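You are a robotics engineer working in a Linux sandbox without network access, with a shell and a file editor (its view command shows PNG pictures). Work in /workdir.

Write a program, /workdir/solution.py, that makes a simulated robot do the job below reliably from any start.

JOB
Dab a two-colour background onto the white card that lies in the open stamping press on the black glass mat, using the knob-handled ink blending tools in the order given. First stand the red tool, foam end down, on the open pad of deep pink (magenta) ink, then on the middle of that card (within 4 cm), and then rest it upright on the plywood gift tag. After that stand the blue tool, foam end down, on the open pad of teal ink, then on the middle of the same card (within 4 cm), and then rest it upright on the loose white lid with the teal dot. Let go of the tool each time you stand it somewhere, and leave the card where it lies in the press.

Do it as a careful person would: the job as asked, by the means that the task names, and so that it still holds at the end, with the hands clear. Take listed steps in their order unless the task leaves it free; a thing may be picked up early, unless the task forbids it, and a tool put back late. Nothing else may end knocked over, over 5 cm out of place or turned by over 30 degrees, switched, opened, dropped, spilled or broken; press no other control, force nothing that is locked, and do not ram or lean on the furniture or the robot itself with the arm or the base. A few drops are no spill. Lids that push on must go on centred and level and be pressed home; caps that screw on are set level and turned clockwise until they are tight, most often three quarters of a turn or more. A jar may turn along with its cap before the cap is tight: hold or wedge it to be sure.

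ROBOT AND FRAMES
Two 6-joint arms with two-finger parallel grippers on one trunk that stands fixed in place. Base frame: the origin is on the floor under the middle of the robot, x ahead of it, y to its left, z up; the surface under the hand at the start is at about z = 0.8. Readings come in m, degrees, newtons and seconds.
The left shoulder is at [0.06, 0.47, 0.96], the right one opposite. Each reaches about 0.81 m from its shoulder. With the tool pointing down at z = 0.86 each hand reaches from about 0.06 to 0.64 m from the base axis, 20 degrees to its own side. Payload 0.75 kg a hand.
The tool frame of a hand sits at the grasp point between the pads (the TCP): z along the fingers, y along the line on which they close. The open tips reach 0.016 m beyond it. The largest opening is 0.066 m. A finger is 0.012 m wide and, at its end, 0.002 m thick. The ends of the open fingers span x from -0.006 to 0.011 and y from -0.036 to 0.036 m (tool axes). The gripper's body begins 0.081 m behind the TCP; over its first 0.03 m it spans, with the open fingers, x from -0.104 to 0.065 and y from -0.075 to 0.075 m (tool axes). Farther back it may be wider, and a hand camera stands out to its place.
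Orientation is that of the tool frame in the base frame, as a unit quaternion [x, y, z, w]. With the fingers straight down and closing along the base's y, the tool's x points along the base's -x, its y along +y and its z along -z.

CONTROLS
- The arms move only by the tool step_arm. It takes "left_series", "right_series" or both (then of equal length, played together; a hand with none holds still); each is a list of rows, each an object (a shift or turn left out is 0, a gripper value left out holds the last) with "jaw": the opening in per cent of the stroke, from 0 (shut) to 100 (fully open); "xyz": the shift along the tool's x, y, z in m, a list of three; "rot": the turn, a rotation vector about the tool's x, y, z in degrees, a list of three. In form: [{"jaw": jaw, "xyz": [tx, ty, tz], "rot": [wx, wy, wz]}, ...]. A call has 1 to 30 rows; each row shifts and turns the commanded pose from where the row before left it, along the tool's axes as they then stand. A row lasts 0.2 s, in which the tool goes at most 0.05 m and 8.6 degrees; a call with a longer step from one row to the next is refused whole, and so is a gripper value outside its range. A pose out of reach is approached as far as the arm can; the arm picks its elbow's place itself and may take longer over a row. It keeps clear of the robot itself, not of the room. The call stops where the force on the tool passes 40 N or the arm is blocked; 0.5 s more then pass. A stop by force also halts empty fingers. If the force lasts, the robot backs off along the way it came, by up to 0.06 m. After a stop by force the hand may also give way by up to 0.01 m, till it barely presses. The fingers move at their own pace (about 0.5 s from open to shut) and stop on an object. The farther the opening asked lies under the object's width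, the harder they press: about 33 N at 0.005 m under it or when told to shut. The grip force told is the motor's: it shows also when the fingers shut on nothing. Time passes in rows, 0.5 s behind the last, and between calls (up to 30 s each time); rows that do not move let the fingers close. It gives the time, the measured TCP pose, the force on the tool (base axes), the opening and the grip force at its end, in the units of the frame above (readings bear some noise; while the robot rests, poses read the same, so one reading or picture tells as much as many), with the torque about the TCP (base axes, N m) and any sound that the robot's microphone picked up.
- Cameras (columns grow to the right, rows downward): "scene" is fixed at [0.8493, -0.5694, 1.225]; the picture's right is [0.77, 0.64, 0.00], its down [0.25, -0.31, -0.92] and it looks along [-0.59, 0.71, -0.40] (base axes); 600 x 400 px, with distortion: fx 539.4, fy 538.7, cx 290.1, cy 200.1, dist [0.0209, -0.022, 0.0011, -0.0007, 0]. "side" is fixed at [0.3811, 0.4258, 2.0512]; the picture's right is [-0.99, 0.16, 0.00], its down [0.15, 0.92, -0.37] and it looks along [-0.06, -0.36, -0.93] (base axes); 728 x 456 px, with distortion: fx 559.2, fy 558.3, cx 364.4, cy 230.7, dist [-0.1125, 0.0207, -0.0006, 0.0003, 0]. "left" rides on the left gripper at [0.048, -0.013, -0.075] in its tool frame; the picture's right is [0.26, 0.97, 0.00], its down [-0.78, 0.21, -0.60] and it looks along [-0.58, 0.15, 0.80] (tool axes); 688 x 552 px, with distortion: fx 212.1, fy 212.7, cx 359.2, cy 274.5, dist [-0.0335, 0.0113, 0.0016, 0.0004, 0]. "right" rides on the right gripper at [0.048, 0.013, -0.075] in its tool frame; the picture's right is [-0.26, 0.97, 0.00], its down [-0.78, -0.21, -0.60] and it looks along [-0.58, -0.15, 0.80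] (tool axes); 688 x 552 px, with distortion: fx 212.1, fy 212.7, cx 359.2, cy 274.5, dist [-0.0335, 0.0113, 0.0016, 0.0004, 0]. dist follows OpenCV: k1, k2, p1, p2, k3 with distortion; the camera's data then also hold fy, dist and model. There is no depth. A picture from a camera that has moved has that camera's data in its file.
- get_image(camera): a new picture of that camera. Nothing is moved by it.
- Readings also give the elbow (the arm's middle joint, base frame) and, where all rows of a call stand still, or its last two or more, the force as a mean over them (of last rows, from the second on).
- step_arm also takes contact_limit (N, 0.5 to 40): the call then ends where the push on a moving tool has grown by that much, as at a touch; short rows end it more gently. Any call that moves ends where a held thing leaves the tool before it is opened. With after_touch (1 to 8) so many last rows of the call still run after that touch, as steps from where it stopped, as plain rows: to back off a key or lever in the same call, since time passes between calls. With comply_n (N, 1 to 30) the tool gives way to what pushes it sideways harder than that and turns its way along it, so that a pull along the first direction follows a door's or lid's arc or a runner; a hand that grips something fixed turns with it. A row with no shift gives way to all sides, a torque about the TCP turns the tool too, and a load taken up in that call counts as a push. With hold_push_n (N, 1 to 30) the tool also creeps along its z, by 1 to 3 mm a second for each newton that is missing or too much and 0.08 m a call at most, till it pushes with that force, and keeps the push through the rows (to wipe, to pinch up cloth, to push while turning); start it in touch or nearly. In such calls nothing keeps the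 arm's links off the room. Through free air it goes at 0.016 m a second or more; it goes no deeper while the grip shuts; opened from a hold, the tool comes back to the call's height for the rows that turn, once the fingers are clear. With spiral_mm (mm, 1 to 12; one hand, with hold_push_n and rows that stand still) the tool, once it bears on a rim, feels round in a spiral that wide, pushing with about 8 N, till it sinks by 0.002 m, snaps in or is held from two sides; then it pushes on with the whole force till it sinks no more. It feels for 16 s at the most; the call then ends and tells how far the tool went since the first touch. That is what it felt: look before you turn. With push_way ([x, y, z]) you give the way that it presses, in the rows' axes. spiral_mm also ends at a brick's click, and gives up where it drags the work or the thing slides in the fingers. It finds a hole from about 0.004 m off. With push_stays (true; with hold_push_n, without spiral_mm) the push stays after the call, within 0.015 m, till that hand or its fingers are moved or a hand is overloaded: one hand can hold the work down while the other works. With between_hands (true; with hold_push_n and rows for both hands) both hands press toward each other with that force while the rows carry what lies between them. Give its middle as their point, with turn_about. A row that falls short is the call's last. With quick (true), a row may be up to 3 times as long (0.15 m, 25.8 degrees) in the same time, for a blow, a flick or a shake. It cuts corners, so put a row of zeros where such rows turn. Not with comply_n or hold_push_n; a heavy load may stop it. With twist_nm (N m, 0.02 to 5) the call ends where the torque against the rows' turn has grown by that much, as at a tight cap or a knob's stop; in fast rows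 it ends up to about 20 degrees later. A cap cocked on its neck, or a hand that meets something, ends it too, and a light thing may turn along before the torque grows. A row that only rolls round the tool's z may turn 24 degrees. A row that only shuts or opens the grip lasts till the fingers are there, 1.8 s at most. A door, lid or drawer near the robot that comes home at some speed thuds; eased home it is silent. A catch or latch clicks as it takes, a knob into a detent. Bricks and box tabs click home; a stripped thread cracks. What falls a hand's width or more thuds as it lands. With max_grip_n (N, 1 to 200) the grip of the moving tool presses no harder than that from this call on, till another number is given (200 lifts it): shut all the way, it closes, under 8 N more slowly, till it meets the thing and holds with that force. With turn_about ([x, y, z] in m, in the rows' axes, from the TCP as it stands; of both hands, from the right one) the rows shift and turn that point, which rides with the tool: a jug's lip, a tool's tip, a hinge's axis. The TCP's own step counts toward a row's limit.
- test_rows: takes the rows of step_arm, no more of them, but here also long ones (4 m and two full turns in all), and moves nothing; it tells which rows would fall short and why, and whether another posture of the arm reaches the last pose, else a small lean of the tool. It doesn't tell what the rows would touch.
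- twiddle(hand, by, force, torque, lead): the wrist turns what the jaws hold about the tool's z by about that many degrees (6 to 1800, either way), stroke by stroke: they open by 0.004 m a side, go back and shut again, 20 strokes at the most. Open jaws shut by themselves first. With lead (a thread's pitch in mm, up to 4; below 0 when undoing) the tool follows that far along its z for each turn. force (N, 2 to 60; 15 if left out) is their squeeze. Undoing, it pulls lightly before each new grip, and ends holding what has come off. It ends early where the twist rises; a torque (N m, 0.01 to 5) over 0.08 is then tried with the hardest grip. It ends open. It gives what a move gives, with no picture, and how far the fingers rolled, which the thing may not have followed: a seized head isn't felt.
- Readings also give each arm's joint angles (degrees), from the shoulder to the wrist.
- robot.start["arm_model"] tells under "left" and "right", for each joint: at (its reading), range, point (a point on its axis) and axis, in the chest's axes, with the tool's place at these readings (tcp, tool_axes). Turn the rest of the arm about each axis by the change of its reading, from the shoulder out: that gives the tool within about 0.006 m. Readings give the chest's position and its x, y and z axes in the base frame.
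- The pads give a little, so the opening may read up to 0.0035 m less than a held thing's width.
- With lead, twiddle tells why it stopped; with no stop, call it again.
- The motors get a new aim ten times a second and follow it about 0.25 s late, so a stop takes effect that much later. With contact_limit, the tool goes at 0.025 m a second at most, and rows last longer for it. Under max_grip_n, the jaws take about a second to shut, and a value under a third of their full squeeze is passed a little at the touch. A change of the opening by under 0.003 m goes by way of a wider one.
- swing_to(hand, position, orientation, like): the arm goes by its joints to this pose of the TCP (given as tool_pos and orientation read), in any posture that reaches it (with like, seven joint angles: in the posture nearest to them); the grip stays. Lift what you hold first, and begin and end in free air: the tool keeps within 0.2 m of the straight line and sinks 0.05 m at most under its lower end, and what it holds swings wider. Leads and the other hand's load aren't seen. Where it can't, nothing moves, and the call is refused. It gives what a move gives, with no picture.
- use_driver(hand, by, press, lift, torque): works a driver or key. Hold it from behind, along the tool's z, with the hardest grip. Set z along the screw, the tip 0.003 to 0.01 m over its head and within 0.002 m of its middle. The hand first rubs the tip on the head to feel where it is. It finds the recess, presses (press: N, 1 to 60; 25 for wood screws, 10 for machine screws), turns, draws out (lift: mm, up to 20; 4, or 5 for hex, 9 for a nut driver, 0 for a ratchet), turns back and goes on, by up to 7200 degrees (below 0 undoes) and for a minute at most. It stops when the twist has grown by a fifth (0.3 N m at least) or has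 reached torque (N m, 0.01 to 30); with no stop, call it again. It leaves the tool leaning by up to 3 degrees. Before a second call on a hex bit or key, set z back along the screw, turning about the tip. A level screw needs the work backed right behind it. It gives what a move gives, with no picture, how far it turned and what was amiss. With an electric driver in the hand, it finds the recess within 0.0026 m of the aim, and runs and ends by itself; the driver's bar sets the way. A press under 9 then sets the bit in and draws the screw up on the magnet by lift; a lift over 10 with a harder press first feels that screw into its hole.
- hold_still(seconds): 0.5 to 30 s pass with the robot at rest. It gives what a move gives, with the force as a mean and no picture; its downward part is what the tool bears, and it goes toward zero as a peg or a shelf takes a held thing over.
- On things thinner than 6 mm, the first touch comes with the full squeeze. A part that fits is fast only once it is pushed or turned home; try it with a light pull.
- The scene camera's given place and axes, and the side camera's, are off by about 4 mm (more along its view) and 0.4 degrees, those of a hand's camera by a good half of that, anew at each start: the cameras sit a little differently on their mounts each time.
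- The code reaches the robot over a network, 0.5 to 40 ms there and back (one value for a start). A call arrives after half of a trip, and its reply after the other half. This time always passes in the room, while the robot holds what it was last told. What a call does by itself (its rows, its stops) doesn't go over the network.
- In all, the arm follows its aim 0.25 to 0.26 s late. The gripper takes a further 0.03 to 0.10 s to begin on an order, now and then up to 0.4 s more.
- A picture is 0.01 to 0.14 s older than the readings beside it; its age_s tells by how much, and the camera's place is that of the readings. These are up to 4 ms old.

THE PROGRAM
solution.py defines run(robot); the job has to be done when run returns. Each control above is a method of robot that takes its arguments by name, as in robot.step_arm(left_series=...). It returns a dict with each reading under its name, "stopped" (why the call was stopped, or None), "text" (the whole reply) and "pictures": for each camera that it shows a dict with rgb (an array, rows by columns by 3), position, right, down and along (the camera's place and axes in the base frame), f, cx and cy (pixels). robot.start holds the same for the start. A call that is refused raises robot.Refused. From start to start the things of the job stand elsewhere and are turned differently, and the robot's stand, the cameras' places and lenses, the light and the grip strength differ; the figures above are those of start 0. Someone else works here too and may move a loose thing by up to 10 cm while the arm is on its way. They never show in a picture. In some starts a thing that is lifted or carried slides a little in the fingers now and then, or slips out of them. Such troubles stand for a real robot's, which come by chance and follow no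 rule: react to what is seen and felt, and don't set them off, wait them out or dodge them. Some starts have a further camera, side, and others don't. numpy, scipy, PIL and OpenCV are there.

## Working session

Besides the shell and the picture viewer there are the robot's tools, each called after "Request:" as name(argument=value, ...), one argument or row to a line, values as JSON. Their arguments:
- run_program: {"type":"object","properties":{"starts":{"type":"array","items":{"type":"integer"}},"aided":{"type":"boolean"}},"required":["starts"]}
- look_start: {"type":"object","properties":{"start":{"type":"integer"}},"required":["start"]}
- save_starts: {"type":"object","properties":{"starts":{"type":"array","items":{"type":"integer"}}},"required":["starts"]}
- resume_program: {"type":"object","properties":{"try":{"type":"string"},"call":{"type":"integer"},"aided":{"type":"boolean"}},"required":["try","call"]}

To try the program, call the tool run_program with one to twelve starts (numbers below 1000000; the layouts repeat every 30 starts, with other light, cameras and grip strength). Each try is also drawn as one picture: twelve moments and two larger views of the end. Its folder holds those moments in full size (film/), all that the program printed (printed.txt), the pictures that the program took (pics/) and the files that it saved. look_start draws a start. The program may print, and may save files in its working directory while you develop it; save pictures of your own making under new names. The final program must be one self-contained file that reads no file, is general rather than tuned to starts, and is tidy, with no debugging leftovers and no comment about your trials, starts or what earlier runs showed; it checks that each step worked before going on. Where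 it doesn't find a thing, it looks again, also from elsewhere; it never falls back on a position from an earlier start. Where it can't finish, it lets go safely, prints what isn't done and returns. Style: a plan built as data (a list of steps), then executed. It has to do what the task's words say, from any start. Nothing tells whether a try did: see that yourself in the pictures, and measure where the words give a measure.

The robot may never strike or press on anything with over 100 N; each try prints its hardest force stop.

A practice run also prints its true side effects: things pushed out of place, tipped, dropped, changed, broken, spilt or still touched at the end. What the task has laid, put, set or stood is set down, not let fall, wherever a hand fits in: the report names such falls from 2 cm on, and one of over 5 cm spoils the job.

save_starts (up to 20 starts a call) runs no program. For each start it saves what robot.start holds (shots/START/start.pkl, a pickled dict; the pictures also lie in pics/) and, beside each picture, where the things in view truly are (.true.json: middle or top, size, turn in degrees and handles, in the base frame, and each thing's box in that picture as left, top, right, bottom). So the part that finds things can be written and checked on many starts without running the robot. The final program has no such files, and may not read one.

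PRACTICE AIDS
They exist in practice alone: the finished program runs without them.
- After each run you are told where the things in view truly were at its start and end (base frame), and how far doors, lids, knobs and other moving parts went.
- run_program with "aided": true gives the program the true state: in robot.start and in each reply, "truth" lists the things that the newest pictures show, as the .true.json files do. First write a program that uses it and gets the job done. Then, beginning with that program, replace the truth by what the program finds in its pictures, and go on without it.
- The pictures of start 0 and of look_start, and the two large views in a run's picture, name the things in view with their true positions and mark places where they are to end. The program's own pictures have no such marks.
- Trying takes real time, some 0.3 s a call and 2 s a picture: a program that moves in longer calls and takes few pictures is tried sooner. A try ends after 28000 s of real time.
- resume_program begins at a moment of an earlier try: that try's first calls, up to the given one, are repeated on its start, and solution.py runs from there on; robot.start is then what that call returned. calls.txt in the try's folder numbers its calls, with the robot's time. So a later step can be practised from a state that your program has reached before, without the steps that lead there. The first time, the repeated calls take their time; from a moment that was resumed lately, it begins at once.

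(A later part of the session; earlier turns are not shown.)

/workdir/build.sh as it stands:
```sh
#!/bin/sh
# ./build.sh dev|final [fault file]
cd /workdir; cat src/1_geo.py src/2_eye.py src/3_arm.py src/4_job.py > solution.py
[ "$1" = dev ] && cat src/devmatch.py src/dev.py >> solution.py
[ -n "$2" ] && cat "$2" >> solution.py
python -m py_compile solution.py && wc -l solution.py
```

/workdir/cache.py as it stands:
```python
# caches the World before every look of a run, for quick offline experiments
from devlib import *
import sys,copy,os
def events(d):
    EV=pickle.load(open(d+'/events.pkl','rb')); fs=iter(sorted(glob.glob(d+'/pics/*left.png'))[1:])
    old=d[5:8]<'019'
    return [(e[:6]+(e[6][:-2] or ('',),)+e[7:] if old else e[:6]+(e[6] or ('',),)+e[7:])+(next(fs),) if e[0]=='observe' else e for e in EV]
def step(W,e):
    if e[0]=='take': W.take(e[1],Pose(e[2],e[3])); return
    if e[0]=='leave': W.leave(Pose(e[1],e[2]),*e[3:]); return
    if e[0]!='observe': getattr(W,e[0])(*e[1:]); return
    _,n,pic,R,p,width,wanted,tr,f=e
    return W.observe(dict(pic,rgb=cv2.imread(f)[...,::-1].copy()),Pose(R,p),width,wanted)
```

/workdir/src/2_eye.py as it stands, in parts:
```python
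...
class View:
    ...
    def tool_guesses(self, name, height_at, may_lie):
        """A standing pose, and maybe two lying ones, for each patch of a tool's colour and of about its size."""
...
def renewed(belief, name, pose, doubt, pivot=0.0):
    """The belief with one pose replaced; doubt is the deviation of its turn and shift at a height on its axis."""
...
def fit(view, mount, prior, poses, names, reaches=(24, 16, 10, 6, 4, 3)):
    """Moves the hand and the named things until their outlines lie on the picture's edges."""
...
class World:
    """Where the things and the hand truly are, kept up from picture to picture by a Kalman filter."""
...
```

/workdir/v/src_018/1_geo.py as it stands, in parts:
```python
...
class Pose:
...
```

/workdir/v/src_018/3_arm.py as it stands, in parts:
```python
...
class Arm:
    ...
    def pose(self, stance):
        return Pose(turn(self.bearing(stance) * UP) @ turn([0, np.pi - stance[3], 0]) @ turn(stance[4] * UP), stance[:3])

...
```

```bash
cd /workdir && cat src/3_arm.py src/4_job.py
```

```text
# Moving

class Setback(Exception):
    """A step has not worked and must be begun anew."""


class Arm:
    """An arm whose hand stays in the upright plane through its shoulder.

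    A stance is (x, y, z, pitch, spin): the tool point, the fingers' outward lean from straight down and the
    turn about the fingers. Joints are (waist, lift, elbow, wrist, spin). Friction makes each joint stop short of
    its aim, so the shortfall is learnt for both ways of turning and added to the aims.
    """
    JOINT_STEP = np.array([6, 4, 5, 6, 14]) * DEG
    STILL = 0.08 * DEG
    USUAL_LAG = np.array([[-.1, 0, -.9, -.4, -.1], [.1, 0, .1, .2, .1]]) * DEG

    def __init__(self, robot, name):
        self.robot, self.name = robot, name
        model = robot.start["arm_model"][name]
        points = np.vstack([model["point"], model["tcp"]])
        self.shoulder = points[1] + robot.start["chest position"]
        self.links = np.linalg.norm(points[[3, 5, 7]] - points[[1, 3, 5]], axis=1)
        self.lag = self.USUAL_LAG.copy()
        self.aim, self.command, self.lost = None, None, True
        self.least_elbow = 22 * DEG
        self.note(robot.start)

    def note(self, reply):
        self.read = Pose(Rotation.from_quat(reply[self.name + "_orientation"]).as_matrix(), reply[self.name + "_tool_pos"])
        self.width = reply[self.name + "_width"]
        local = turn(-self.bearing(self.read.p) * UP) @ self.read.R
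        self.stance = np.r_[self.read.p, np.arctan2(local[0, 2], -local[2, 2]), np.arctan2(local[1, 0], local[1, 1])]

    def bearing(self, point):
        return np.arctan2(point[1] - self.shoulder[1], point[0] - self.shoulder[0])

    def around(self, distance, bearing, height):
        return np.r_[self.shoulder[:2] + distance * np.array([np.cos(bearing * DEG), np.sin(bearing * DEG)]), height]

    def pose(self, stance):
        return Pose(turn(self.bearing(stance) * UP) @ turn([0, np.pi - stance[3], 0]) @ turn(stance[4] * UP), stance[:3])

    def joints(self, stance):
        upper, fore, hand = self.links
        x, y, z = stance[:3] - self.shoulder
        out, up = np.hypot(x, y) - hand * np.sin(stance[3]), z + hand * np.cos(stance[3])
        elbow = np.arccos(np.clip((out ** 2 + up ** 2 - upper ** 2 - fore ** 2) / (2 * upper * fore), -1, 1))
        lift = np.arctan2(up, out) + np.arctan2(fore * np.sin(elbow), upper + fore * np.cos(elbow))
        return np.array([np.arctan2(y, x), lift, elbow, lift - elbow - stance[3] + np.pi / 2, stance[4]])

    def stance_of(self, joints):
        slopes = np.cumsum(joints[1:4] * [1, -1, -1])
        out, up = self.links @ np.cos(slopes), self.links @ np.sin(slopes)
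        return np.r_[self.shoulder + [out * np.cos(joints[0]), out * np.sin(joints[0]), up], slopes[2] + np.pi / 2, joints[4]]

    def within_reach(self, stance, spare=0.0):
        """The stance, drawn in until the elbow is bent enough; a straighter arm reads its friction as a large force."""
        stance = stance.copy()
        while self.joints(stance)[2] < self.least_elbow + spare:
            stance[:2] += (self.shoulder[:2] - stance[:2]) * .001
        return stance

    def reaches(self, stance):
        return np.linalg.norm(self.within_reach(stance) - stance) < .005

    def send(self, rows, **options):
        for first in range(0, len(rows), 30):
            reply = self.robot.step_arm(**{self.name + "_series": rows[first:first + 30]}, **options)
            self.note(reply)
            if reply["stopped"]:
                self.lost = True
                if self.joints(self.stance)[2] < self.least_elbow + 6 * DEG:
                    self.least_elbow += 3 * DEG
                raise Setback(reply["stopped"])

    def swing(self, stance):
        """Goes to a stance by an absolute order, which also makes the commanded pose known."""
        self.aim, self.command, self.lost = self.joints(stance), self.pose(stance), False
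        self.note(self.robot.swing_to(hand=self.name, position=self.command.p.tolist(),
                                      orientation=Rotation.from_matrix(self.command.R).as_quat().tolist()))

    def route(self, stances, pace):
        """Joint angles, one set a row, along straight lines through the stances."""
        corners = [self.stance, *map(self.within_reach, stances)]
        line = np.vstack([np.linspace(a, b, 30, endpoint=False) for a, b in zip(corners, corners[1:])] + [corners[-1]])
        joints = np.array([self.joints(stance) for stance in line])
        effort = np.maximum(np.linalg.norm(np.diff(line[:, :3], axis=0), axis=1) / pace,
                            (abs(np.diff(joints, axis=0)) / self.JOINT_STEP).max(1))
        clock = np.r_[0, np.cumsum(effort + 1e-9)]
        steps = np.r_[0.25, 0.6, np.ones(int(clock[-1])), 0.6, 0.25]
        ticks = np.cumsum(steps) / steps.sum() * clock[-1]
        return np.array([np.interp(ticks, clock, angles) for angles in joints.T]).T

    def shortfall(self, joints, way):
        """How far the joints stop short when they turn this way. The shoulder's share grows with the reach."""
        reach = np.linalg.norm((self.stance_of(joints)[:3] - self.shoulder)[:2])
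        return self.lag[(way > 0) * 1, range(5)] + [0, (4.3 * reach if way[1] > 0 else 2.6 * reach - 1.35) * DEG, 0, 0, 0]

    def go(self, *stances, pace=.025, learn=True):
        if self.lost:
            self.swing(self.within_reach(self.stance + [0, 0, .02, 0, 0], 6 * DEG))
        rows, at, way = [], self.joints(self.stance), np.zeros(5, int)
        for wanted in self.route(stances, pace):
            moves = (abs(wanted - at) > self.STILL) | (np.sign(wanted - at) == way)
            way, at = np.where(moves, np.sign(wanted - at), way), np.where(moves, wanted, at)
            aim = np.where(moves, wanted + self.shortfall(wanted, way), self.aim)
            leap = self.pose(self.stance_of(aim)).twist_from(self.command)
            parts = int(max(np.linalg.norm(leap[3:]) / .045, np.linalg.norm(leap[:3]) / (8 * DEG))) + 1
            for part in np.linspace(self.aim, aim, parts + 1)[1:]:
                pose = self.pose(self.stance_of(part))
                step = self.command.inv() @ pose
                rows.append({"xyz": step.p.tolist(), "rot": (turn_vector(step.R) / DEG).tolist()})
                self.aim, self.command = part, pose
        self.send(rows)
        if learn:
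            self.lag[(way > 0) * 1, range(5)] += .8 * abs(way) * np.clip(at - self.joints(self.stance), -DEG, DEG)
            self.lag = np.clip(self.lag, self.USUAL_LAG - 1.5 * DEG, self.USUAL_LAG + 1.5 * DEG)

    def jaws(self, *openings):
        self.send([{"jaw": opening} for opening in openings])


# The job

KNOB_HEIGHT = .059
BETWEEN_TIPS = np.array([.004, 0, .008])
THINNEST_HOLD = .009
CRUISE = TABLE + .11
PITCHES = np.arange(30, 71, 2.5) * DEG
FLATTEST_GRIP = 76 * DEG
TOLERANCE = {"pink pad": .018, "teal pad": .018, "card": .025, "tag": .014, "lid": .02}
ATTEMPTS = 7

# The way in to a knob: how far the fingers are drawn back from it, and how far off they may be there.
APPROACH = [(.08, .015), (.025, .006), (0, .0028)]

# Points on the outside of the open fingers, the gripper's body and the wrist, in the tool frame.
HAND = np.vstack([beads([(.01, side * .036, .016), (.028, side * .062, -.046)], .02) for side in (1, -1)]
                 + [beads([(x, -y, z), (x, y, z)], .025) for x, y, z in
                    ((.066, .075, -.07), (.066, .075, -.1), (.06, .06, -.13), (.05, .04, -.16), (.04, .04, -.2),
                     (.02, .075, -.07), (-.03, .075, -.08), (-.07, .04, -.08), (-.104, .04, -.08))])

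# Lookouts over the bench: distance from the shoulder, bearing, height and pitch.
LOOKOUTS = [(.42, -45, 1.04, 5), (.50, -45, 1.04, 30), (.50, -66, 1.02, 12), (.33, -45, 1.05, 0), (.55, -62, 1.02, 35),
            (.55, -25, 1.02, 40), (.48, -15, 1.02, 12), (.64, -60, .99, 45), (.62, -35, .99, 50), (.33, -15, 1.04, 0)]


class Job:
    def __init__(self, robot):
        self.robot, self.arm = robot, Arm(robot, "left")
        self.world = World(self.arm.read)

    # Where the hand must go

    def true_pose(self, stance):
        return self.arm.pose(stance).nudged(self.world.error)

    def grasping(self, tool, pitch, between=BETWEEN_PADS):
        """The stance in which the fingers truly lean by this pitch, close across the tool and have its knob at this point."""
        knob = tool(KNOB_HEIGHT * UP)
        stance = np.r_[knob, pitch, 0]
        for _ in range(4):
            hand = self.true_pose(stance)
            out, _, up = turn(-self.arm.bearing(stance) * UP) @ hand.R[:, 2]
            x, y, _ = hand.R.T @ tool.R[:, 2]
            stance[3] += pitch - np.arctan2(out, -up)
            stance[4] = np.clip((stance[4] + np.arctan2(-y, -x) + np.pi) % (2 * np.pi) - np.pi, -170 * DEG, 170 * DEG)
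            stance[:3] += knob - self.true_pose(stance)(between)
        return stance

    def placing(self, spot, lying=False):
        """The stance in which the held tool stands upright on this spot, or lies there with its knob outward."""
        stance, in_hand = np.r_[spot, 0, 0], self.world.in_hand
        x, y, z = in_hand.R[:, 2]
        for _ in range(3):
            heading = turn(self.arm.bearing(stance) * UP)
            out, aside, up = heading.T @ turn(-self.world.error[:3]) @ (heading @ [1, 0, -.06] if lying else UP)
            roll = np.arcsin(np.clip(aside / np.hypot(x, y), -1, 1))
            stance[3] = np.arctan2(np.hypot(x, y) * np.cos(roll), -z) - np.arctan2(out, up)
            stance[4] = np.arctan2(y, -x) - roll
            stance[:3] += spot + lying * .016 * UP - self.true_pose(stance)(in_hand.p)
        return stance

    def pitch_for(self, tool, place):
        """How the fingers are to lean as they take the tool."""
        pose = self.world[tool]
        if not self.world.stands(tool):
            return min(np.arange(-25, 51, 5) * DEG, key=lambda pitch: self.awkwardness(tool, pitch))
        for pitch in PITCHES:
            ends = (self.grasping(level(foot + .03 * UP), pitch) for foot in (pose.p, self.world.spot(place)))
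            if all(self.arm.joints(stance)[2] > 36 * DEG for stance in ends):
                break
        return pitch

    def awkwardness(self, tool, pitch):
        """Rates a grasp of a lying tool: within reach, closing level, and if possible leaning enough to stand it up."""
        stance = self.grasping(self.world[tool], pitch, BETWEEN_TIPS)
        hand, above = self.true_pose(stance), self.arm.joints(self.grasping(self.world[tool], pitch, .06 * UP))
        strain = max(0, 28 * DEG - min(above[2], self.arm.joints(stance)[2])) + max(0, above[3] - 115 * DEG)
        leans_enough = -hand.R[:, 2] @ self.world[tool].R[:, 2] > np.cos(FLATTEST_GRIP - 6 * DEG)
        return (10 * strain + abs(hand.R[2, 1]) + .2 * abs(pitch) - .4 * leans_enough
                + 30 * max(0, .02 - self.clearance(stance, tool)))

    def grip_angle(self):
        return np.arccos(-self.world.in_hand.R[2, 2])

    def grip_suits(self, place):
        """Whether the tool, as it is held, can be stood on the place, or no other grip would reach farther."""
        reaches = self.arm.reaches(self.placing(self.world.spot(place)))
        return self.grip_angle() < FLATTEST_GRIP and (reaches or self.grip_angle() > PITCHES[-3])

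    def clearance(self, stance, spared=None):
        """The gap between the hand, with what it holds, and the tools on the bench."""
        world = self.world
        points = np.vstack([HAND, world.in_hand(TOOL[:, ::4].reshape(-1, 3) - .008 * UP)]) if world.held else HAND
        gaps = [1.0]
        for tool in TOOLS:
            if tool in world and tool not in (world.held, spared):
                x, y, z = (world[tool].inv() @ self.true_pose(stance))(points).T
                gaps.append(np.maximum(np.hypot(x, y) - .016, np.maximum(z - .071, -z)).min())
        return min(gaps)

    def travel(self, goal):
        """Goes up, across and down, no higher than it takes to clear the bench and the tools."""
        ends = self.arm.stance, goal
        needed = min(.03, *map(self.clearance, ends)) - .003
        for height in CRUISE - self.world.error[5] + np.arange(0, .13, .015):
            tops = [self.arm.within_reach(np.r_[end[:2], max(end[2], height), end[3:]], 6 * DEG) for end in ends]
            if all(self.clearance(stance) > needed for stance in np.linspace(*tops, 25)):
                break
        self.arm.go(*tops, goal)

    def rise(self, height):
        self.arm.go(self.arm.stance + [0, 0, height, 0, 0], pace=.012)

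    # Looking

    def look(self, *wanted):
        if self.world.held and self.arm.width < THINNEST_HOLD:
            raise Setback(f"the {self.world.held} has slipped out of the fingers")
        picture = self.robot.get_image(camera="left")["pictures"]["left"]
        return self.world.observe(picture, self.arm.read, self.arm.width, wanted)

    def lookout(self, distance, bearing, height, pitch):
        return np.r_[self.arm.around(distance, bearing, height), pitch * DEG, 0]

    def survey(self, *names):
        missing = set(names)
        self.world.astray |= missing
        for lookout in LOOKOUTS:
            self.travel(self.lookout(*lookout))
            missing -= set(self.look(*missing))
            if not missing:
                return
        raise Setback("cannot find the " + " or the ".join(sorted(missing)))

    def viewpoints(self, place):
        """Stances near a place from which it shows past the fingers and the held tool, best first."""
        world, view, spot, ranked = self.world, self.world.view, self.world.spot(place), []
        heading = turn(self.arm.bearing(spot) * UP)
        rim = world[place](KINDS[place].mesh[2])
        for back in (.02, .04, .06, .09, .13):
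            for side in (0, .04, -.04, .07, -.07):
                for height in (.052, .08):
                    foot = np.r_[(spot + heading @ [-back, side, 0])[:2], TABLE + height]
                    stance = self.arm.within_reach(self.placing(foot), 8 * DEG)
                    view.pose = self.true_pose(stance) @ world.mount
                    cost = 2.5 * np.hypot(back, side) + 3 * height + 20 * max(0, .025 - self.clearance(stance))
                    ranked.append((cost - min(view.shows(rim).mean(), .9), stance))
        return [stance for _, stance in sorted(ranked, key=lambda entry: entry[0])]

    def is_on(self, tool, place):
        offset = self.world[tool].p - self.world.spot(place)
        return self.world.stands(tool) and np.linalg.norm(offset[:2]) < TOLERANCE[place] and abs(offset[2]) < .009

    # Handling a tool

    def line_up(self, tool, place):
        """Brings the open fingers round the knob, with a look at each stage of the way in."""
        world, stage, pitch, repeats = self.world, 0, None, 0
        for _ in range(14):
            back, allowed = APPROACH[stage]
            between = (BETWEEN_PADS if world.stands(tool) else BETWEEN_TIPS) + back * UP
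            if stage:
                goal = self.grasping(world[tool], pitch, between)
                self.arm.go(goal, pace=.012, learn=back > 0 or world.stands(tool))
                if not back and self.arm.stance[2] - goal[2] > .009:
                    raise Setback(f"something keeps the fingers from the {tool}")
            else:
                pitch = self.pitch_for(tool, place)
                if not self.arm.reaches(self.grasping(world[tool], pitch, BETWEEN_TIPS)):
                    raise Setback(f"the {tool} is out of reach")
                self.travel(self.grasping(world[tool], pitch, between))
            if tool not in self.look(tool):
                self.withdraw(.04)
                if tool not in self.look(tool):
                    self.survey(tool)
            miss = np.linalg.norm(((world["hand"].inv() @ world[tool])(KNOB_HEIGHT * UP) - between) * [.8, 1, .5])
            if miss > APPROACH[0][1]:
                stage = 0
            elif miss > allowed + .0005 * repeats:
                repeats += 1
            else:
                stage, repeats = stage + 1, 0
                if stage == len(APPROACH):
                    return
                if stage == len(APPROACH) - 1 and not world.stands(tool):
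                    self.arm.jaws(65)
        raise Setback(f"cannot line up with the {tool}")

    def pick_up(self, tool, place):
        if tool not in self.world:
            self.survey(tool)
        self.line_up(tool, place)
        self.arm.jaws(50, 42, 35, 0)
        if not .016 < self.arm.width < .028:
            raise Setback(f"the fingers have missed the {tool}")
        self.world.take(tool, self.arm.read)
        self.rise(.025)
        self.look()

    def sight(self, place):
        """Carries the held tool to where the place is seen from close by."""
        for attempt in range(6):
            expected = self.world.spot(place)
            self.travel(self.viewpoints(place)[attempt])
            if place not in self.look(place):
                if attempt % 2:
                    self.survey(place)
            elif np.linalg.norm(self.world.spot(place) - expected) < .03:
                return
        raise Setback(f"cannot get a close view of the {place}")

    def hover(self, place):
        """Brings the held tool upright over the middle of the place, as a picture confirms."""
        world = self.world
        self.sight(place)
        for _ in range(6):
            if not self.grip_suits(place):
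                raise Setback(f"the {world.held} needs another grip for the {place}")
            spot = world.spot(place)
            self.travel(self.placing(spot + .014 * UP))
            if place not in self.look(place):
                self.sight(place)
            elif np.linalg.norm(world.spot(place) - spot) < .01 and world.tilt(world.held) < 6 * DEG:
                return
        raise Setback(f"cannot line up with the {place}")

    def lower(self, spot, lying=False):
        """Lowers the held tool until the hand stops following, as the tool meets the surface."""
        self.arm.go(self.placing(spot + .005 * UP, lying), pace=.005)
        for depth in np.arange(.004, .021, .004):
            goal = self.placing(spot - depth * UP, lying)
            self.arm.go(goal, pace=.004, learn=False)
            if self.arm.stance[2] - goal[2] > .003:
                return

    def withdraw(self, distance):
        self.arm.go(self.arm.stance + np.r_[.008 * UP - distance * self.arm.read.R[:, 2], 0, 0], pace=.015)

    def let_go(self):
        self.arm.jaws(42, 60, 100)
        self.world.leave(self.arm.read)
        self.withdraw(.07)

    def park(self):
        """Puts the held tool down on a free patch of the table: upright if its grip allows, else ready to be raised."""
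        world, lying = self.world, self.grip_angle() > FLATTEST_GRIP
        others = [world[name].p for name in KINDS if name in world and name != world.held]
        spots = [self.arm.around(distance, bearing, TABLE) for distance in (.32, .36) for bearing in range(-55, -9, 9)]
        for spot in sorted(spots, key=lambda spot: -min(np.linalg.norm(spot - other) for other in others)):
            self.travel(self.placing(spot + .04 * UP, lying))
            self.look()
            if world.is_bare(spot):
                break
        self.lower(spot, lying)
        self.let_go()

    # Steps

    def find_things(self):
        right = Arm(self.robot, "right")
        right.swing(np.r_[right.shoulder + [.2, -.03, .14], 0, 0])
        self.arm.swing(self.lookout(*LOOKOUTS[0]))
        self.survey(*(name for name in KINDS if name not in self.world))

    def stand(self, tool, place):
        if not self.world.held:
            self.pick_up(tool, place)
        if not self.grip_suits(place):
            self.park()
            raise Setback(f"the {tool} needs another grip for the {place}")
        self.hover(place)
        self.lower(self.world.spot(place))
        self.look(place)
        if not self.is_on(tool, place):
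            raise Setback(f"the {tool} has not come down on the {place}")
        self.let_go()
        if tool not in self.look(tool, place):
            self.survey(tool)
        if not self.is_on(tool, place):
            raise Setback(f"the {tool} has not stayed upright on the {place}")

    def confirm(self, tool, place):
        if not self.world.held:
            self.survey(tool)
        if self.world.held or not self.is_on(tool, place):
            self.stand(tool, place)

    def leave_bench(self):
        if self.world.held:
            self.park()
        self.travel(self.lookout(*LOOKOUTS[0]))

    def recover(self):
        """Gets the hand into free air after a setback, and notes a tool that is no longer in it."""
        if self.world.held and self.arm.width < THINNEST_HOLD:
            self.world.lose()
        if not self.world.held:
            self.arm.jaws(100, 100)
        self.rise(np.clip(CRUISE + (0 if self.world.held else .06) - self.arm.stance[2], .005, .12))
        self.look(*(tool for tool in TOOLS if tool not in self.world))

    def carry_out(self, step):
        """Tries a step until it has worked. Gives None, or else the last thing that went wrong."""
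        for attempt in range(ATTEMPTS):
            try:
                if attempt:
                    self.recover()
                return getattr(self, step.action)(*step.things)
            except (Setback, self.robot.Refused) as setback:
                trouble = setback
        return trouble


def run(robot):
    job = Job(robot)
    for index, step in enumerate(PLAN):
        trouble = job.carry_out(step)
        if trouble:
            job.carry_out(PLAN[-1])
            print(f"Stopped: {trouble}. Not done:")
            for action, things in PLAN[index:-1]:
                print("-", action.replace("_", " "), " on ".join("the " + thing for thing in things))
            return
```

```bash
cd /workdir && sed -n '/FAULT (2/,$p' runs/019_start3/trace.txt | cut -c1-260 | head -60; ls runs/019_start3 | head -80; cat src/dev.py src/fault.py
```

```text
[114 161.2] FAULT (2, 'drop', 0.3, 0, 0)
[115 163.6] go [0.594, 0.118, 0.905] [35.3  0.5] err [1.4 0.5 0.8] [ 0.1 -0.1] e 56 F [4.0, -2.0, 6.0] w 0.0192
[116 166.0] jaws (70, 70, 70, 70) 0.0462 0.1
[117 167.5] go [0.596, 0.119, 0.935] [35.4  0.3] err [-0.3 -1.7  1.3] [-0.1 -0.2] e 52 F [-0.2, 0.5, -9.5] w 0.0462
[118 168.9] jaws (0,) 0.0 22.9
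[118 168.9] !! Setback in stand injected slip
[118 168.9] == recover
[119 170.2] jaws (100, 100) 0.066 0.0
[121 172.6] go [0.595, 0.116, 0.97] [35.5  0. ] err [ 1.1 -0.3 -0.7] [-0.1  0.2] e 48 F [0.1, 0.4, -9.2] w 0.066
[122 172.6] look [ 0.7 -0.7  2.9] [ 1.8 -2.7 -6.5] card*0.84/0.8   CARD [-31.  20.]
[122 172.6] == stand red tool tag
[122 172.6] == pick_up red tool tag
[122 172.6] == survey red tool
[123 176.2] go [0.357, 0.173, 1.04] [5. 0.] err [ 2.2 -1.6  0.7] [ 0.4 -0.1] e 72 F [10.4, -10.1, 1.1] w 0.066
[124 176.2] look [ 1.3 -0.8  3.1] [-0.4  3.6  4.5] pink*0.97/0.8 teal*1.00/1.0 lid*1.00/0.6 card*0.78/0.5 blue*1.00/1.0   CARD [-31.  20.]
[125 178.6] go [0.414, 0.116, 1.04] [30.  0.] err [-1.6 -0.8 -4.3] [-0.4  0.1] e 78 F [0.8, 0.2, 5.3] w 0.066
[126 178.6] look [ 0.3 -0.1  2.3] [-1.6  1.7  0.6] pink*0.82/1.0 lid*1.00/0.6 card*0.84/0.8 tag*1.00/1.0   CARD [-31.  20.]
[127 181.6] go [0.263, 0.013, 1.02] [12.  0.] err [-0.8 -0.5 -3.1] [-0.1 -0.1] e 60 F [-7.7, 17.3, -6.4] w 0.066
[128 181.6] look [ 0.6 -1.   3.1] [0.4 1.6 4.5] pink*0.99/1.0 teal*1.00/1.0 lid*1.00/1.0 card*0.81/0.7 tag*1.00/1.0   CARD [-31.   20.1]
[129 185.0] go [0.293, 0.237, 1.05] [0. 0.] err [-0.1 -1.3  1.2] [ 0.3 -0.1] e 87 F [11.2, -11.4, 3.7] w 0.066
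[130 185.0] look [ 1.8 -1.   2.9] [-0.6  2.9  6. ] pink*0.88/1.0 teal*0.97/0.5 card*0.92/0.7 blue*1.00/1.0 tag:0.55/0.5   CARD [-31.   20.1]
[131 188.5] go [0.318, -0.016, 1.02] [35.  0.] err [-1.2  1.2  0.6] [-0.1  0. ] e 73 F [-7.3, 14.6, -2.8] w 0.066
[132 188.5] look [-0.   0.1  2.4] [-1.6  0.7  1.3] pink*1.00/0.7 lid*1.00/0.8 card*0.76/0.5 tag*1.00/1.0   CARD [-31.   20.2]
[133 192.7] go [0.559, 0.238, 1.02] [40.  0.] err [3.5 0.3 1.3] [0.5 0.2] e 77 F [-16.3, 6.1, -4.9] w 0.066
[134 192.7] look [0.3 0.2 2.1] [ 0.3 -3.1 -3. ] card*0.93/1.0 red *0.71/1.0  FOUND red tool CARD [-31.   20.3]
[134 192.7] !! Setback in pick_up the red tool is out of reach
[134 192.7] !! Setback in stand the red tool is out of reach
[134 192.7] == recover
[135 194.0] jaws (100, 100) 0.066 0.1
[136 195.3] go [0.562, 0.238, 1.027] [40.6  0.3] err [-1.4 -0.1  2. ] [0. 0.] e 76 F [0.4, -0.5, -8.6] w 0.066
[137 195.3] look [0.4 0.2 2.2] [ 0.1 -3.4 -2.7] card*0.94/1.0 red *0.67/1.0   CARD [-31.   20.3]
[137 195.3] == stand red tool tag
[137 195.3] == pick_up red tool tag
[137 195.3] !! Setback in pick_up the red tool is out of reach
[137 195.3] !! Setback in stand the red tool is out of reach
[137 195.3] == recover
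[138 196.6] jaws (100, 100) 0.066 0.0
[139 197.9] go [0.561, 0.238, 1.034] [40.7  0.3] err [-0.9  0.   1.4] [ 0.1 -0. ] e 76 F [3.5, -0.9, -6.8] w 0.066
[140 197.9] look [0.4 0.2 2.2] [-0.  -3.2 -2.7] card*0.96/1.0 red *0.67/1.0   CARD [-31.   20.3]
[140 197.9] == stand red tool tag
[140 197.9] == pick_up red tool tag
[140 197.9] !! Setback in pick_up the red tool is out of reach
[140 197.9] !! Setback in stand the red tool is out of reach
[140 197.9] == recover
[141 199.1] jaws (100, 100) 0.066 0.1
[142 200.4] go [0.56, 0.238, 1.042] [40.9  0.2] err [ 0.2 -0.6 -0.5] [ 0. -0.] e 75 F [0.4, 0.0, -9.5] w 0.066
[143 200.4] look [0.3 0.1 2.3] [ 0.2 -3.1 -3.1] card*0.93/1.0 red *0.64/1.0   CARD [-31.   20.3]
[143 200.4] == stand red tool tag
[143 200.4] == pick_up red tool tag
[143 200.4] !! Setback in pick_up the red tool is out of reach
[143 200.4] !! Setback in stand the red tool is out of reach
[143 200.4] == recover
[144 201.7] jaws (100, 100) 0.066 0.1
[145 203.0] go [0.56, 0.237, 1.047] [41.   0.1] err [-0.8 -0.2  0.4] [-0.3 -0. ] e 74 F [1.5, -0.9, -9.7] w 0.066
[146 203.0] look [0.3 0.1 2.3] [ 0.1 -3.1 -3.3] card*0.94/1.0 red *0.64/1.0   CARD [-31.   20.4]
[146 203.0] == stand red tool tag
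[146 203.0] == pick_up red tool tag
[146 203.0] !! Setback in pick_up the red tool is out of reach
[146 203.0] !! Setback in stand the red tool is out of reach
[146 203.0] == recover
calls.txt
events.pkl
film
film.png
ov_004.jpg
ov_006.jpg
ov_008.jpg
ov_010.jpg
ov_012.jpg
ov_014.jpg
ov_017.jpg
ov_025.jpg
ov_027.jpg
ov_029.jpg
ov_031.jpg
ov_034.jpg
ov_037.jpg
ov_040.jpg
ov_048.jpg
ov_050.jpg
ov_052.jpg
ov_055.jpg
ov_058.jpg
ov_061.jpg
ov_063.jpg
ov_066.jpg
ov_069.jpg
ov_071.jpg
ov_073.jpg
ov_075.jpg
ov_078.jpg
ov_086.jpg
ov_088.jpg
ov_090.jpg
ov_092.jpg
ov_095.jpg
ov_097.jpg
ov_099.jpg
ov_102.jpg
ov_105.jpg
ov_107.jpg
ov_109.jpg
ov_111.jpg
ov_114.jpg
ov_122.jpg
ov_124.jpg
ov_126.jpg
ov_128.jpg
ov_130.jpg
ov_132.jpg
ov_134.jpg
ov_137.jpg
ov_140.jpg
ov_143.jpg
ov_146.jpg
ov_149.jpg
pics
printed.txt
solution.py
trace.txt


# ---- development logging ----
import pickle as _pk, traceback as _tb
_run=run
def inject(robot,say,S): pass
def run(robot):
    LOG=open('trace.txt','w'); np.set_printoptions(suppress=True,precision=1,linewidth=250); S=dict(t=0,n=0,truth=None); EV=[]
    def say(*a): print(f"[{S['n']:3d} {S['t']:5.1f}]",*a,file=LOG,flush=True)
    class P:
        start=robot.start; Refused=robot.Refused
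        def __getattr__(s,k):
            def f(**a):
                r=getattr(robot,k)(**a); S['n']+=1; S['t']=r.get('t',S['t'])
                if k=='get_image': S['truth']=r.get('truth')
                else: S['r']=r
                if r.get('stopped'): say('STOPPED',r['stopped'])
                odd=[l for l in r.get('text','').split('\n') if any(w in l.lower() for w in('sound','thud','short','heard'))]
                if odd: say('TEXT',odd)
                return r
            return f
    def wrap(C,name,after):
        o=getattr(C,name)
        def f(s,*a,**k):
            r=o(s,*a,**k); after(s,r,*a,**k); return r
        setattr(C,name,f)
    def announce(name):
        o=getattr(Job,name)
        def f(s,*a,**k):
            say('==',name,*[x if isinstance(x,str) else np.round(x,3).tolist() if isinstance(x,(float,np.ndarray)) else '.' for x in a])
            try: return o(s,*a,**k)
            except Setback as e: say('!! Setback in',name,e); raise
        setattr(Job,name,f)
    for n in ('pick_up','survey','let_go','stand','hover','park','recover','confirm'):
        if hasattr(Job,n): announce(n)
    def obs(W,seen,pic,read,width,wanted):
        e=W.error; EV.append(('observe',S['n'],{k:v for k,v in pic.items() if k!='rgb'},read.R,read.p,width,tuple(wanted),S['truth']))
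        m=' '.join(f"{n[:4]}{'*' if n in seen else ':'}{m.fits:.2f}/{m.shown:.1f}" for n,m in W.matches.items() if m.shown>0); x=''
        if W.held:
            T=W['hand']@W.in_hand; x=f"HELD {W.grip_match:.2f} knob {W.in_hand(.059*UP)*1000} axis {np.degrees(np.arctan2(-W.in_hand.R[0,2],-W.in_hand.R[2,2])):.0f} tilt {np.degrees(T.R[:2,2])} footz {T.p[2]:.4f}"
            if S['truth']:
                tt=sorted([t for t in S['truth'] if 'blending' in t['name']],key=lambda t:np.linalg.norm(t['centre']-T.p))
                if tt: x+=f" TRUE z {tt[0]['centre'][2]-.0355:.4f} tilt {tt[0].get('tilt')}"
        say('look',e[:3]/DEG,e[3:]*1000,m,x,'FOUND '+','.join(W.found) if W.found else '','CARD %s'%(W['card'].inv()(W.spot('card'))[:2]*1000) if 'card' in seen else '')
        v=W.view; im=np.array(pic['rgb']).copy()
        im[(v.free>0)&(cv2.erode(v.free,np.ones((3,3)))==0)]=(255,255,0)
        for n in KINDS:
            if n in W:
                for a in v.project(v.outline((W['hand']@W.in_hand if n==W.held else W[n])(KINDS[n].mesh))[0]).round().astype(int):
                    if (a>=0).all() and (a<v.size-1).all(): im[a[1]:a[1]+2,a[0]:a[0]+2]=(0,255,0) if n in seen else (255,0,0)
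        cv2.imwrite(f"ov_{S['n']:03d}.jpg",im[:340,:,::-1])
    wrap(World,'observe',obs)
    wrap(World,'take',lambda W,r,tool,read:EV.append(('take',tool,read.R,read.p)))
    wrap(World,'lose',lambda W,r:EV.append(('lose',)))
    wrap(World,'leave',lambda W,r,read,*a:EV.append(('leave',read.R,read.p,*a)))
    wrap(Arm,'go',lambda A,r,*g,**k:say('go',np.round(g[-1][:3],3).tolist(),g[-1][3:]/DEG,'err',(A.stance-g[-1])[:3]*1000,(A.stance-g[-1])[3:]/DEG,'e %.0f'%(A.joints(A.stance)[2]/DEG),'F',S['r']['left_contact_force'],'w',A.width))
    wrap(Job,'let_go',lambda J,r:say('lag',((J.arm.lag-J.arm.USUAL_LAG)/DEG).ravel()))
    wrap(Arm,'jaws',lambda A,r,*g:say('jaws',g,A.width,S['r']['left_grasp_force']))
    inject(robot,say,S)
    try: _run(P())
    except Exception: say(_tb.format_exc()); print('CRASH',_tb.format_exc()[-300:])
    _pk.dump(EV,open('events.pkl','wb'))

FAULTS={(0.3106, 0.171, 1.0587, 0.283, -0.0626, 1.0457): [(0, 'drop', 0.3, -60, 0), (1, 'stop')], (0.3096, 0.1722, 1.0669, 0.2721, -0.101, 1.0715): [(2, 'drop', 0.6, 0, 0), (4, 'drop', 0.3, 0, 0), (5, 'drop', 0.8, 0, 0)], (0.3481, 0.2323, 1.0925, 0.35, -0.0484, 0.968): [(0, 'drop', 0.5, 0, 0), (1, 'drop', 0.8, 0, 0), (2, 'drop', 0.3, 0, 0), (3, 'stop')]}
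def inject(robot,say,S):
    key=np.r_[robot.start['left_tool_pos'],robot.start['right_tool_pos']]
    todo=list(FAULTS[min(FAULTS,key=lambda k:np.linalg.norm(key-k))]); legs=[s.things for s in PLAN[1:7]]
    hov,pick,stand=Job.hover,Job.pick_up,Job.stand
    def due(kind,test):
        for f in todo:
            if f[1]==kind and test(legs[f[0]]): todo.remove(f); say('FAULT',f); return f
    def hover(J,place):
        f=due('drop',lambda l:l==(J.world.held,place))
        if f:
            a=J.arm.stance; b=J.placing(J.world.spot(place)+.04*UP); g=a+(b-a)*f[2]; g[2]=.905; J.travel(g)
            if f[3] or f[4]: J.arm.go(g+[0,0,0,f[3]*DEG,f[4]*DEG])
            J.arm.jaws(70,70,70,70); J.arm.go(J.arm.stance+[0,0,.03,0,0]); J.arm.jaws(0); J.arm.lost=True; raise Setback('injected slip')
        f=due('place',lambda l:l==(J.world.held,place))
        if f: J.world.belief.poses[place]=J.world[place].nudged(np.array([0,0,.3,f[2],f[3],0]))
        return hov(J,place)
    def pick_up(J,tool,place):
        f=due('tool',lambda l:l==(tool,place))
        if f: J.world.belief.poses[tool]=J.world[tool].nudged(np.array([0,0,0,f[2],f[3],0]))
        return pick(J,tool,place)
    def stand2(J,tool,place):
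        if due('stop',lambda l:l==(tool,place)): raise SystemError('test over')
        return stand(J,tool,place)
    Job.hover,Job.pick_up,Job.stand=hover,pick_up,stand2
```

View /workdir/runs/019_start3/ov_134.jpg

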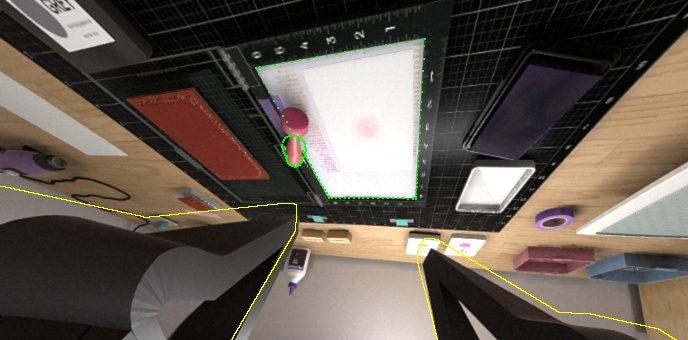

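```bash
cd /workdir && cat replay.py && cat t11.py
```

```text
from devlib import *
import sys
def replay(d,show=None,quiet=False,stop=999):
    EV=pickle.load(open(d+'/events.pkl','rb')); fs=iter(sorted(glob.glob(d+'/pics/*left.png'))[1:]); W=None; ims=[]; rec=[]
    for e in EV:
        if e[0]=='take': W.take(e[1],Pose(e[2],e[3])); continue
        if e[0]=='leave': W.leave(Pose(e[1],e[2]),*e[3:]); continue
        if e[0]!='observe': getattr(W,e[0])(*e[1:]); continue
        _,n,pic,R,p,width,wanted,tr=e; pic=dict(pic,rgb=cv2.imread(next(fs))[...,::-1].copy()); W=W or World(Pose(R,p))
        if n>stop: break
        seen=W.observe(pic,Pose(R,p),width,wanted); er=W.error; x=''; r=dict(n=n,seen=seen,m=dict(W.matches))
        if W.held:
            T=W['hand']@W.in_hand; tilt=np.degrees(np.arccos(T.R[2,2])); x=f"HELD {W.grip_match:.2f} knob {W.in_hand(.059*UP)*1000} tilt {tilt:.1f} z {T.p[2]:.4f}"; r['grip']=W.grip_match
            tt=sorted([t for t in tr or [] if 'blending' in t['name']],key=lambda t:np.linalg.norm(t['centre']-T.p))
            if tt: x+=f" | dz {(T(.0355*UP)[2]-tt[0]['centre'][2])*1000:.1f} truetilt {tt[0].get('tilt')}"; r.update(dz=(T(.0355*UP)[2]-tt[0]['centre'][2])*1000,dt=tilt-tt[0].get('tilt',0))
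        rec.append(r)
        if not quiet: print(n,er[:3]/DEG,er[3:]*1000,brief(W,seen),x)
        if show and n in show: ims.append(draw(W,pic,seen,str(n)))
    if ims: sheet(ims,'v/a.png',min(3,len(ims)),1 if len(ims)<3 else .8)
    return rec,W
if __name__=='__main__': replay(sys.argv[1],[int(a) for a in sys.argv[2:]])
from cache import *
from multiprocessing import Pool
def one(d):
    cv2.setNumThreads(1); E=events(d); W=World(Pose(E[0][3],E[0][4])); out=[]; miss=[]
    for e in E:
        b=dict(W.belief.poses); s=step(W,e)
        if e[0]!='observe': continue
        out+=['%d %s %.0fmm tilt %.0f fit %.2f'%(e[1],n,1000*np.linalg.norm(W[n].p-b[n].p),np.arccos(min(1,W[n].R[2,2]))/DEG,W.found[n].fits) for n in W.found if n in b]
        if len(e[6])==1 and e[6][0] and e[6][0] not in s: miss.append((e[1],e[6][0][:4]))
    return d[5:],out,miss
if __name__=='__main__':
    for d,out,miss in Pool(2).map(one,sorted(sum([glob.glob(f'runs/{a}*') for a in sys.argv[1:]],[]))):
        if out or miss: print(d,out,miss)
```

```bash
cd /workdir && cat cache.py devlib.py | head -70; cat > t12.py <<'E'
from cache import *
d=sys.argv[1]; N=int(sys.argv[2]); name=sys.argv[3]
E=events(d); W=World(Pose(E[0][3],E[0][4]))
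for e in E:
    if e[0]=='observe' and e[1]==N:
        o=World.seek
        def seek(s,nm,prior,belief,seen,to_beat,may_lie):
            if nm==name:
                view=s.view; view.pose=belief.poses['hand']@s.mount; print('cam',view.pose.p*1000)
                cv2.imwrite('v/b.png',cv2.resize(np.hstack([view.layers[nm][60:220,230:390,0]*255,view.rgb[60:220,230:390,0]*100]),None,fx=3,fy=3))
                for g in view.tool_guesses(nm,s.height_at,may_lie):
                    tilt=.005 if g.R[2,2]>.5 else .1
                    r,m=fit(view,s.mount,renewed(prior,nm,g,[tilt,tilt,.3,.03,.03,.005]),{**belief.poses,nm:g},seen+[nm])
                    print(g.p*1000,g.R[:,2]*100,'->',r.poses[nm].p*1000,r.poses[nm].R[:,2]*100,m[nm]); view.pose=belief.poses['hand']@s.mount
            return o(s,nm,prior,belief,seen,to_beat,may_lie)
        World.seek=seek; step(W,e); print([ (t['name'],t['centre'],t.get('tilt')) for t in e[7] or [] if 'blend' in t['name']]); break
    step(W,e)
E
./build.sh dev; python3 t12.py runs/019_start3 134 "red tool"; grep -l "'place'\|'tool'" runs/*/trace.txt
```

```text
# caches the World before every look of a run, for quick offline experiments
from devlib import *
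import sys,copy,os
def events(d):
    EV=pickle.load(open(d+'/events.pkl','rb')); fs=iter(sorted(glob.glob(d+'/pics/*left.png'))[1:])
    old=d[5:8]<'019'
    return [(e[:6]+(e[6][:-2] or ('',),)+e[7:] if old else e[:6]+(e[6] or ('',),)+e[7:])+(next(fs),) if e[0]=='observe' else e for e in EV]
def step(W,e):
    if e[0]=='take': W.take(e[1],Pose(e[2],e[3])); return
    if e[0]=='leave': W.leave(Pose(e[1],e[2]),*e[3:]); return
    if e[0]!='observe': getattr(W,e[0])(*e[1:]); return
    _,n,pic,R,p,width,wanted,tr,f=e
    return W.observe(dict(pic,rgb=cv2.imread(f)[...,::-1].copy()),Pose(R,p),width,wanted)
import json,glob,pickle,time,warnings
exec(open('/workdir/src/1_geo.py').read()+open('/workdir/src/2_eye.py').read()+open('/workdir/src/3_arm.py').read()+open('/workdir/src/devmatch.py').read())
from sheet import sheet
np.set_printoptions(suppress=True,linewidth=220,precision=1)
def load(f):
    d=json.load(open(f[:-4]+'.json')); d['rgb']=cv2.imread(f)[...,::-1].copy(); return d
def truth(n):
    T={}
    for f in glob.glob(f'/workdir/shots/{n if n<40 else n%30}/pics/*.true.json'):
        for t in json.load(open(f))['things']: T[(t['name'],tuple(t['centre']))]=t
    T=list(T.values()); N={'pink ink pad':'pink pad','teal ink pad':'teal pad','teal ink pad lid':'lid','plywood gift tag':'tag','scrap paper sheet':'card'}
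    out={N[t['name']]:np.array(t['centre']) for t in T if t['name'] in N}
    if 'card' not in out and 'card panel' in [t['name'] for t in T]: out['card']=np.array([t for t in T if t['name']=='card panel'][0]['centre'])+[.031,-.022,0]
    b,r=sorted([np.array(t['centre']) for t in T if 'blending' in t['name']],key=lambda p:p[0]); out['blue tool'],out['red tool']=b,r
    return out
def start(n): return pickle.load(open(f'/workdir/shots/{n}/start.pkl','rb'))
def read_of(st,h='left'): return Pose(Rotation.from_quat(st[h+'_orientation']).as_matrix(),st[h+'_tool_pos'])
def cam_of(p): return Pose(Rotation.from_matrix(np.array([p['right'],p['down'],p['along']]).T).as_matrix(),p['position'])
def draw(W,pic,seen,label=''):
    v=W.view; im=np.array(pic['rgb']).copy(); v.pose=W['hand']@W.mount
    im[(v.free>0)&(cv2.erode(v.free,np.ones((3,3)))==0)]=(255,255,0)
    for n in KINDS:
        if n in W:
            P=W['hand']@W.in_hand if n==W.held else W[n]
            for a in v.project(v.outline(P(KINDS[n].mesh))[0]).round().astype(int):
                if (a>=0).all() and (a<v.size-1).all(): im[a[1]:a[1]+2,a[0]:a[0]+2]=(0,255,0) if n in seen else (255,0,0)
    cv2.putText(im,label,(5,330),0,.6,(255,255,255),2)
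    return im[:340]
def brief(W,seen): return ' '.join(f"{n[:4]}{'*' if n in seen else ':'}{m.fits:.2f}/{m.shown:.1f}" for n,m in W.matches.items() if m.shown>0)
1034 solution.py
cam [ 479.8  256.5 1045.1]
[667.6 100.3 810.1] [  0.   0. 100.] -> [690.2  81.4 806. ] [  0.  -0. 100.] Match(fits=np.float32(0.26785713), shown=np.float64(1.0))
[658.9 100.8 826.1] [ 84.9 -52.5  -6.1] -> [685.7  83.5 819.3] [ 75.4 -52.3 -39.6] Match(fits=np.float32(0.70435333), shown=np.float64(1.0))
[723.5  60.8 826.1] [-84.9  52.5  -6.1] -> [709.5  69.8 821.2] [-85.2  51.7  -8.3] Match(fits=np.float32(0.5), shown=np.float64(1.0))
[('ink blending tool', [0.665, 0.088, 0.827], 87), ('ink blending tool', [0.328, 0.229, 0.835], 0)]
runs/015_start20/trace.txt
runs/017_start20/trace.txt
runs/017_start7/trace.txt[ WARN:0@13.950] global loadsave.cpp:1063 imwrite_ Unsupported depth image for selected encoder is fallbacked to CV_8U.
```

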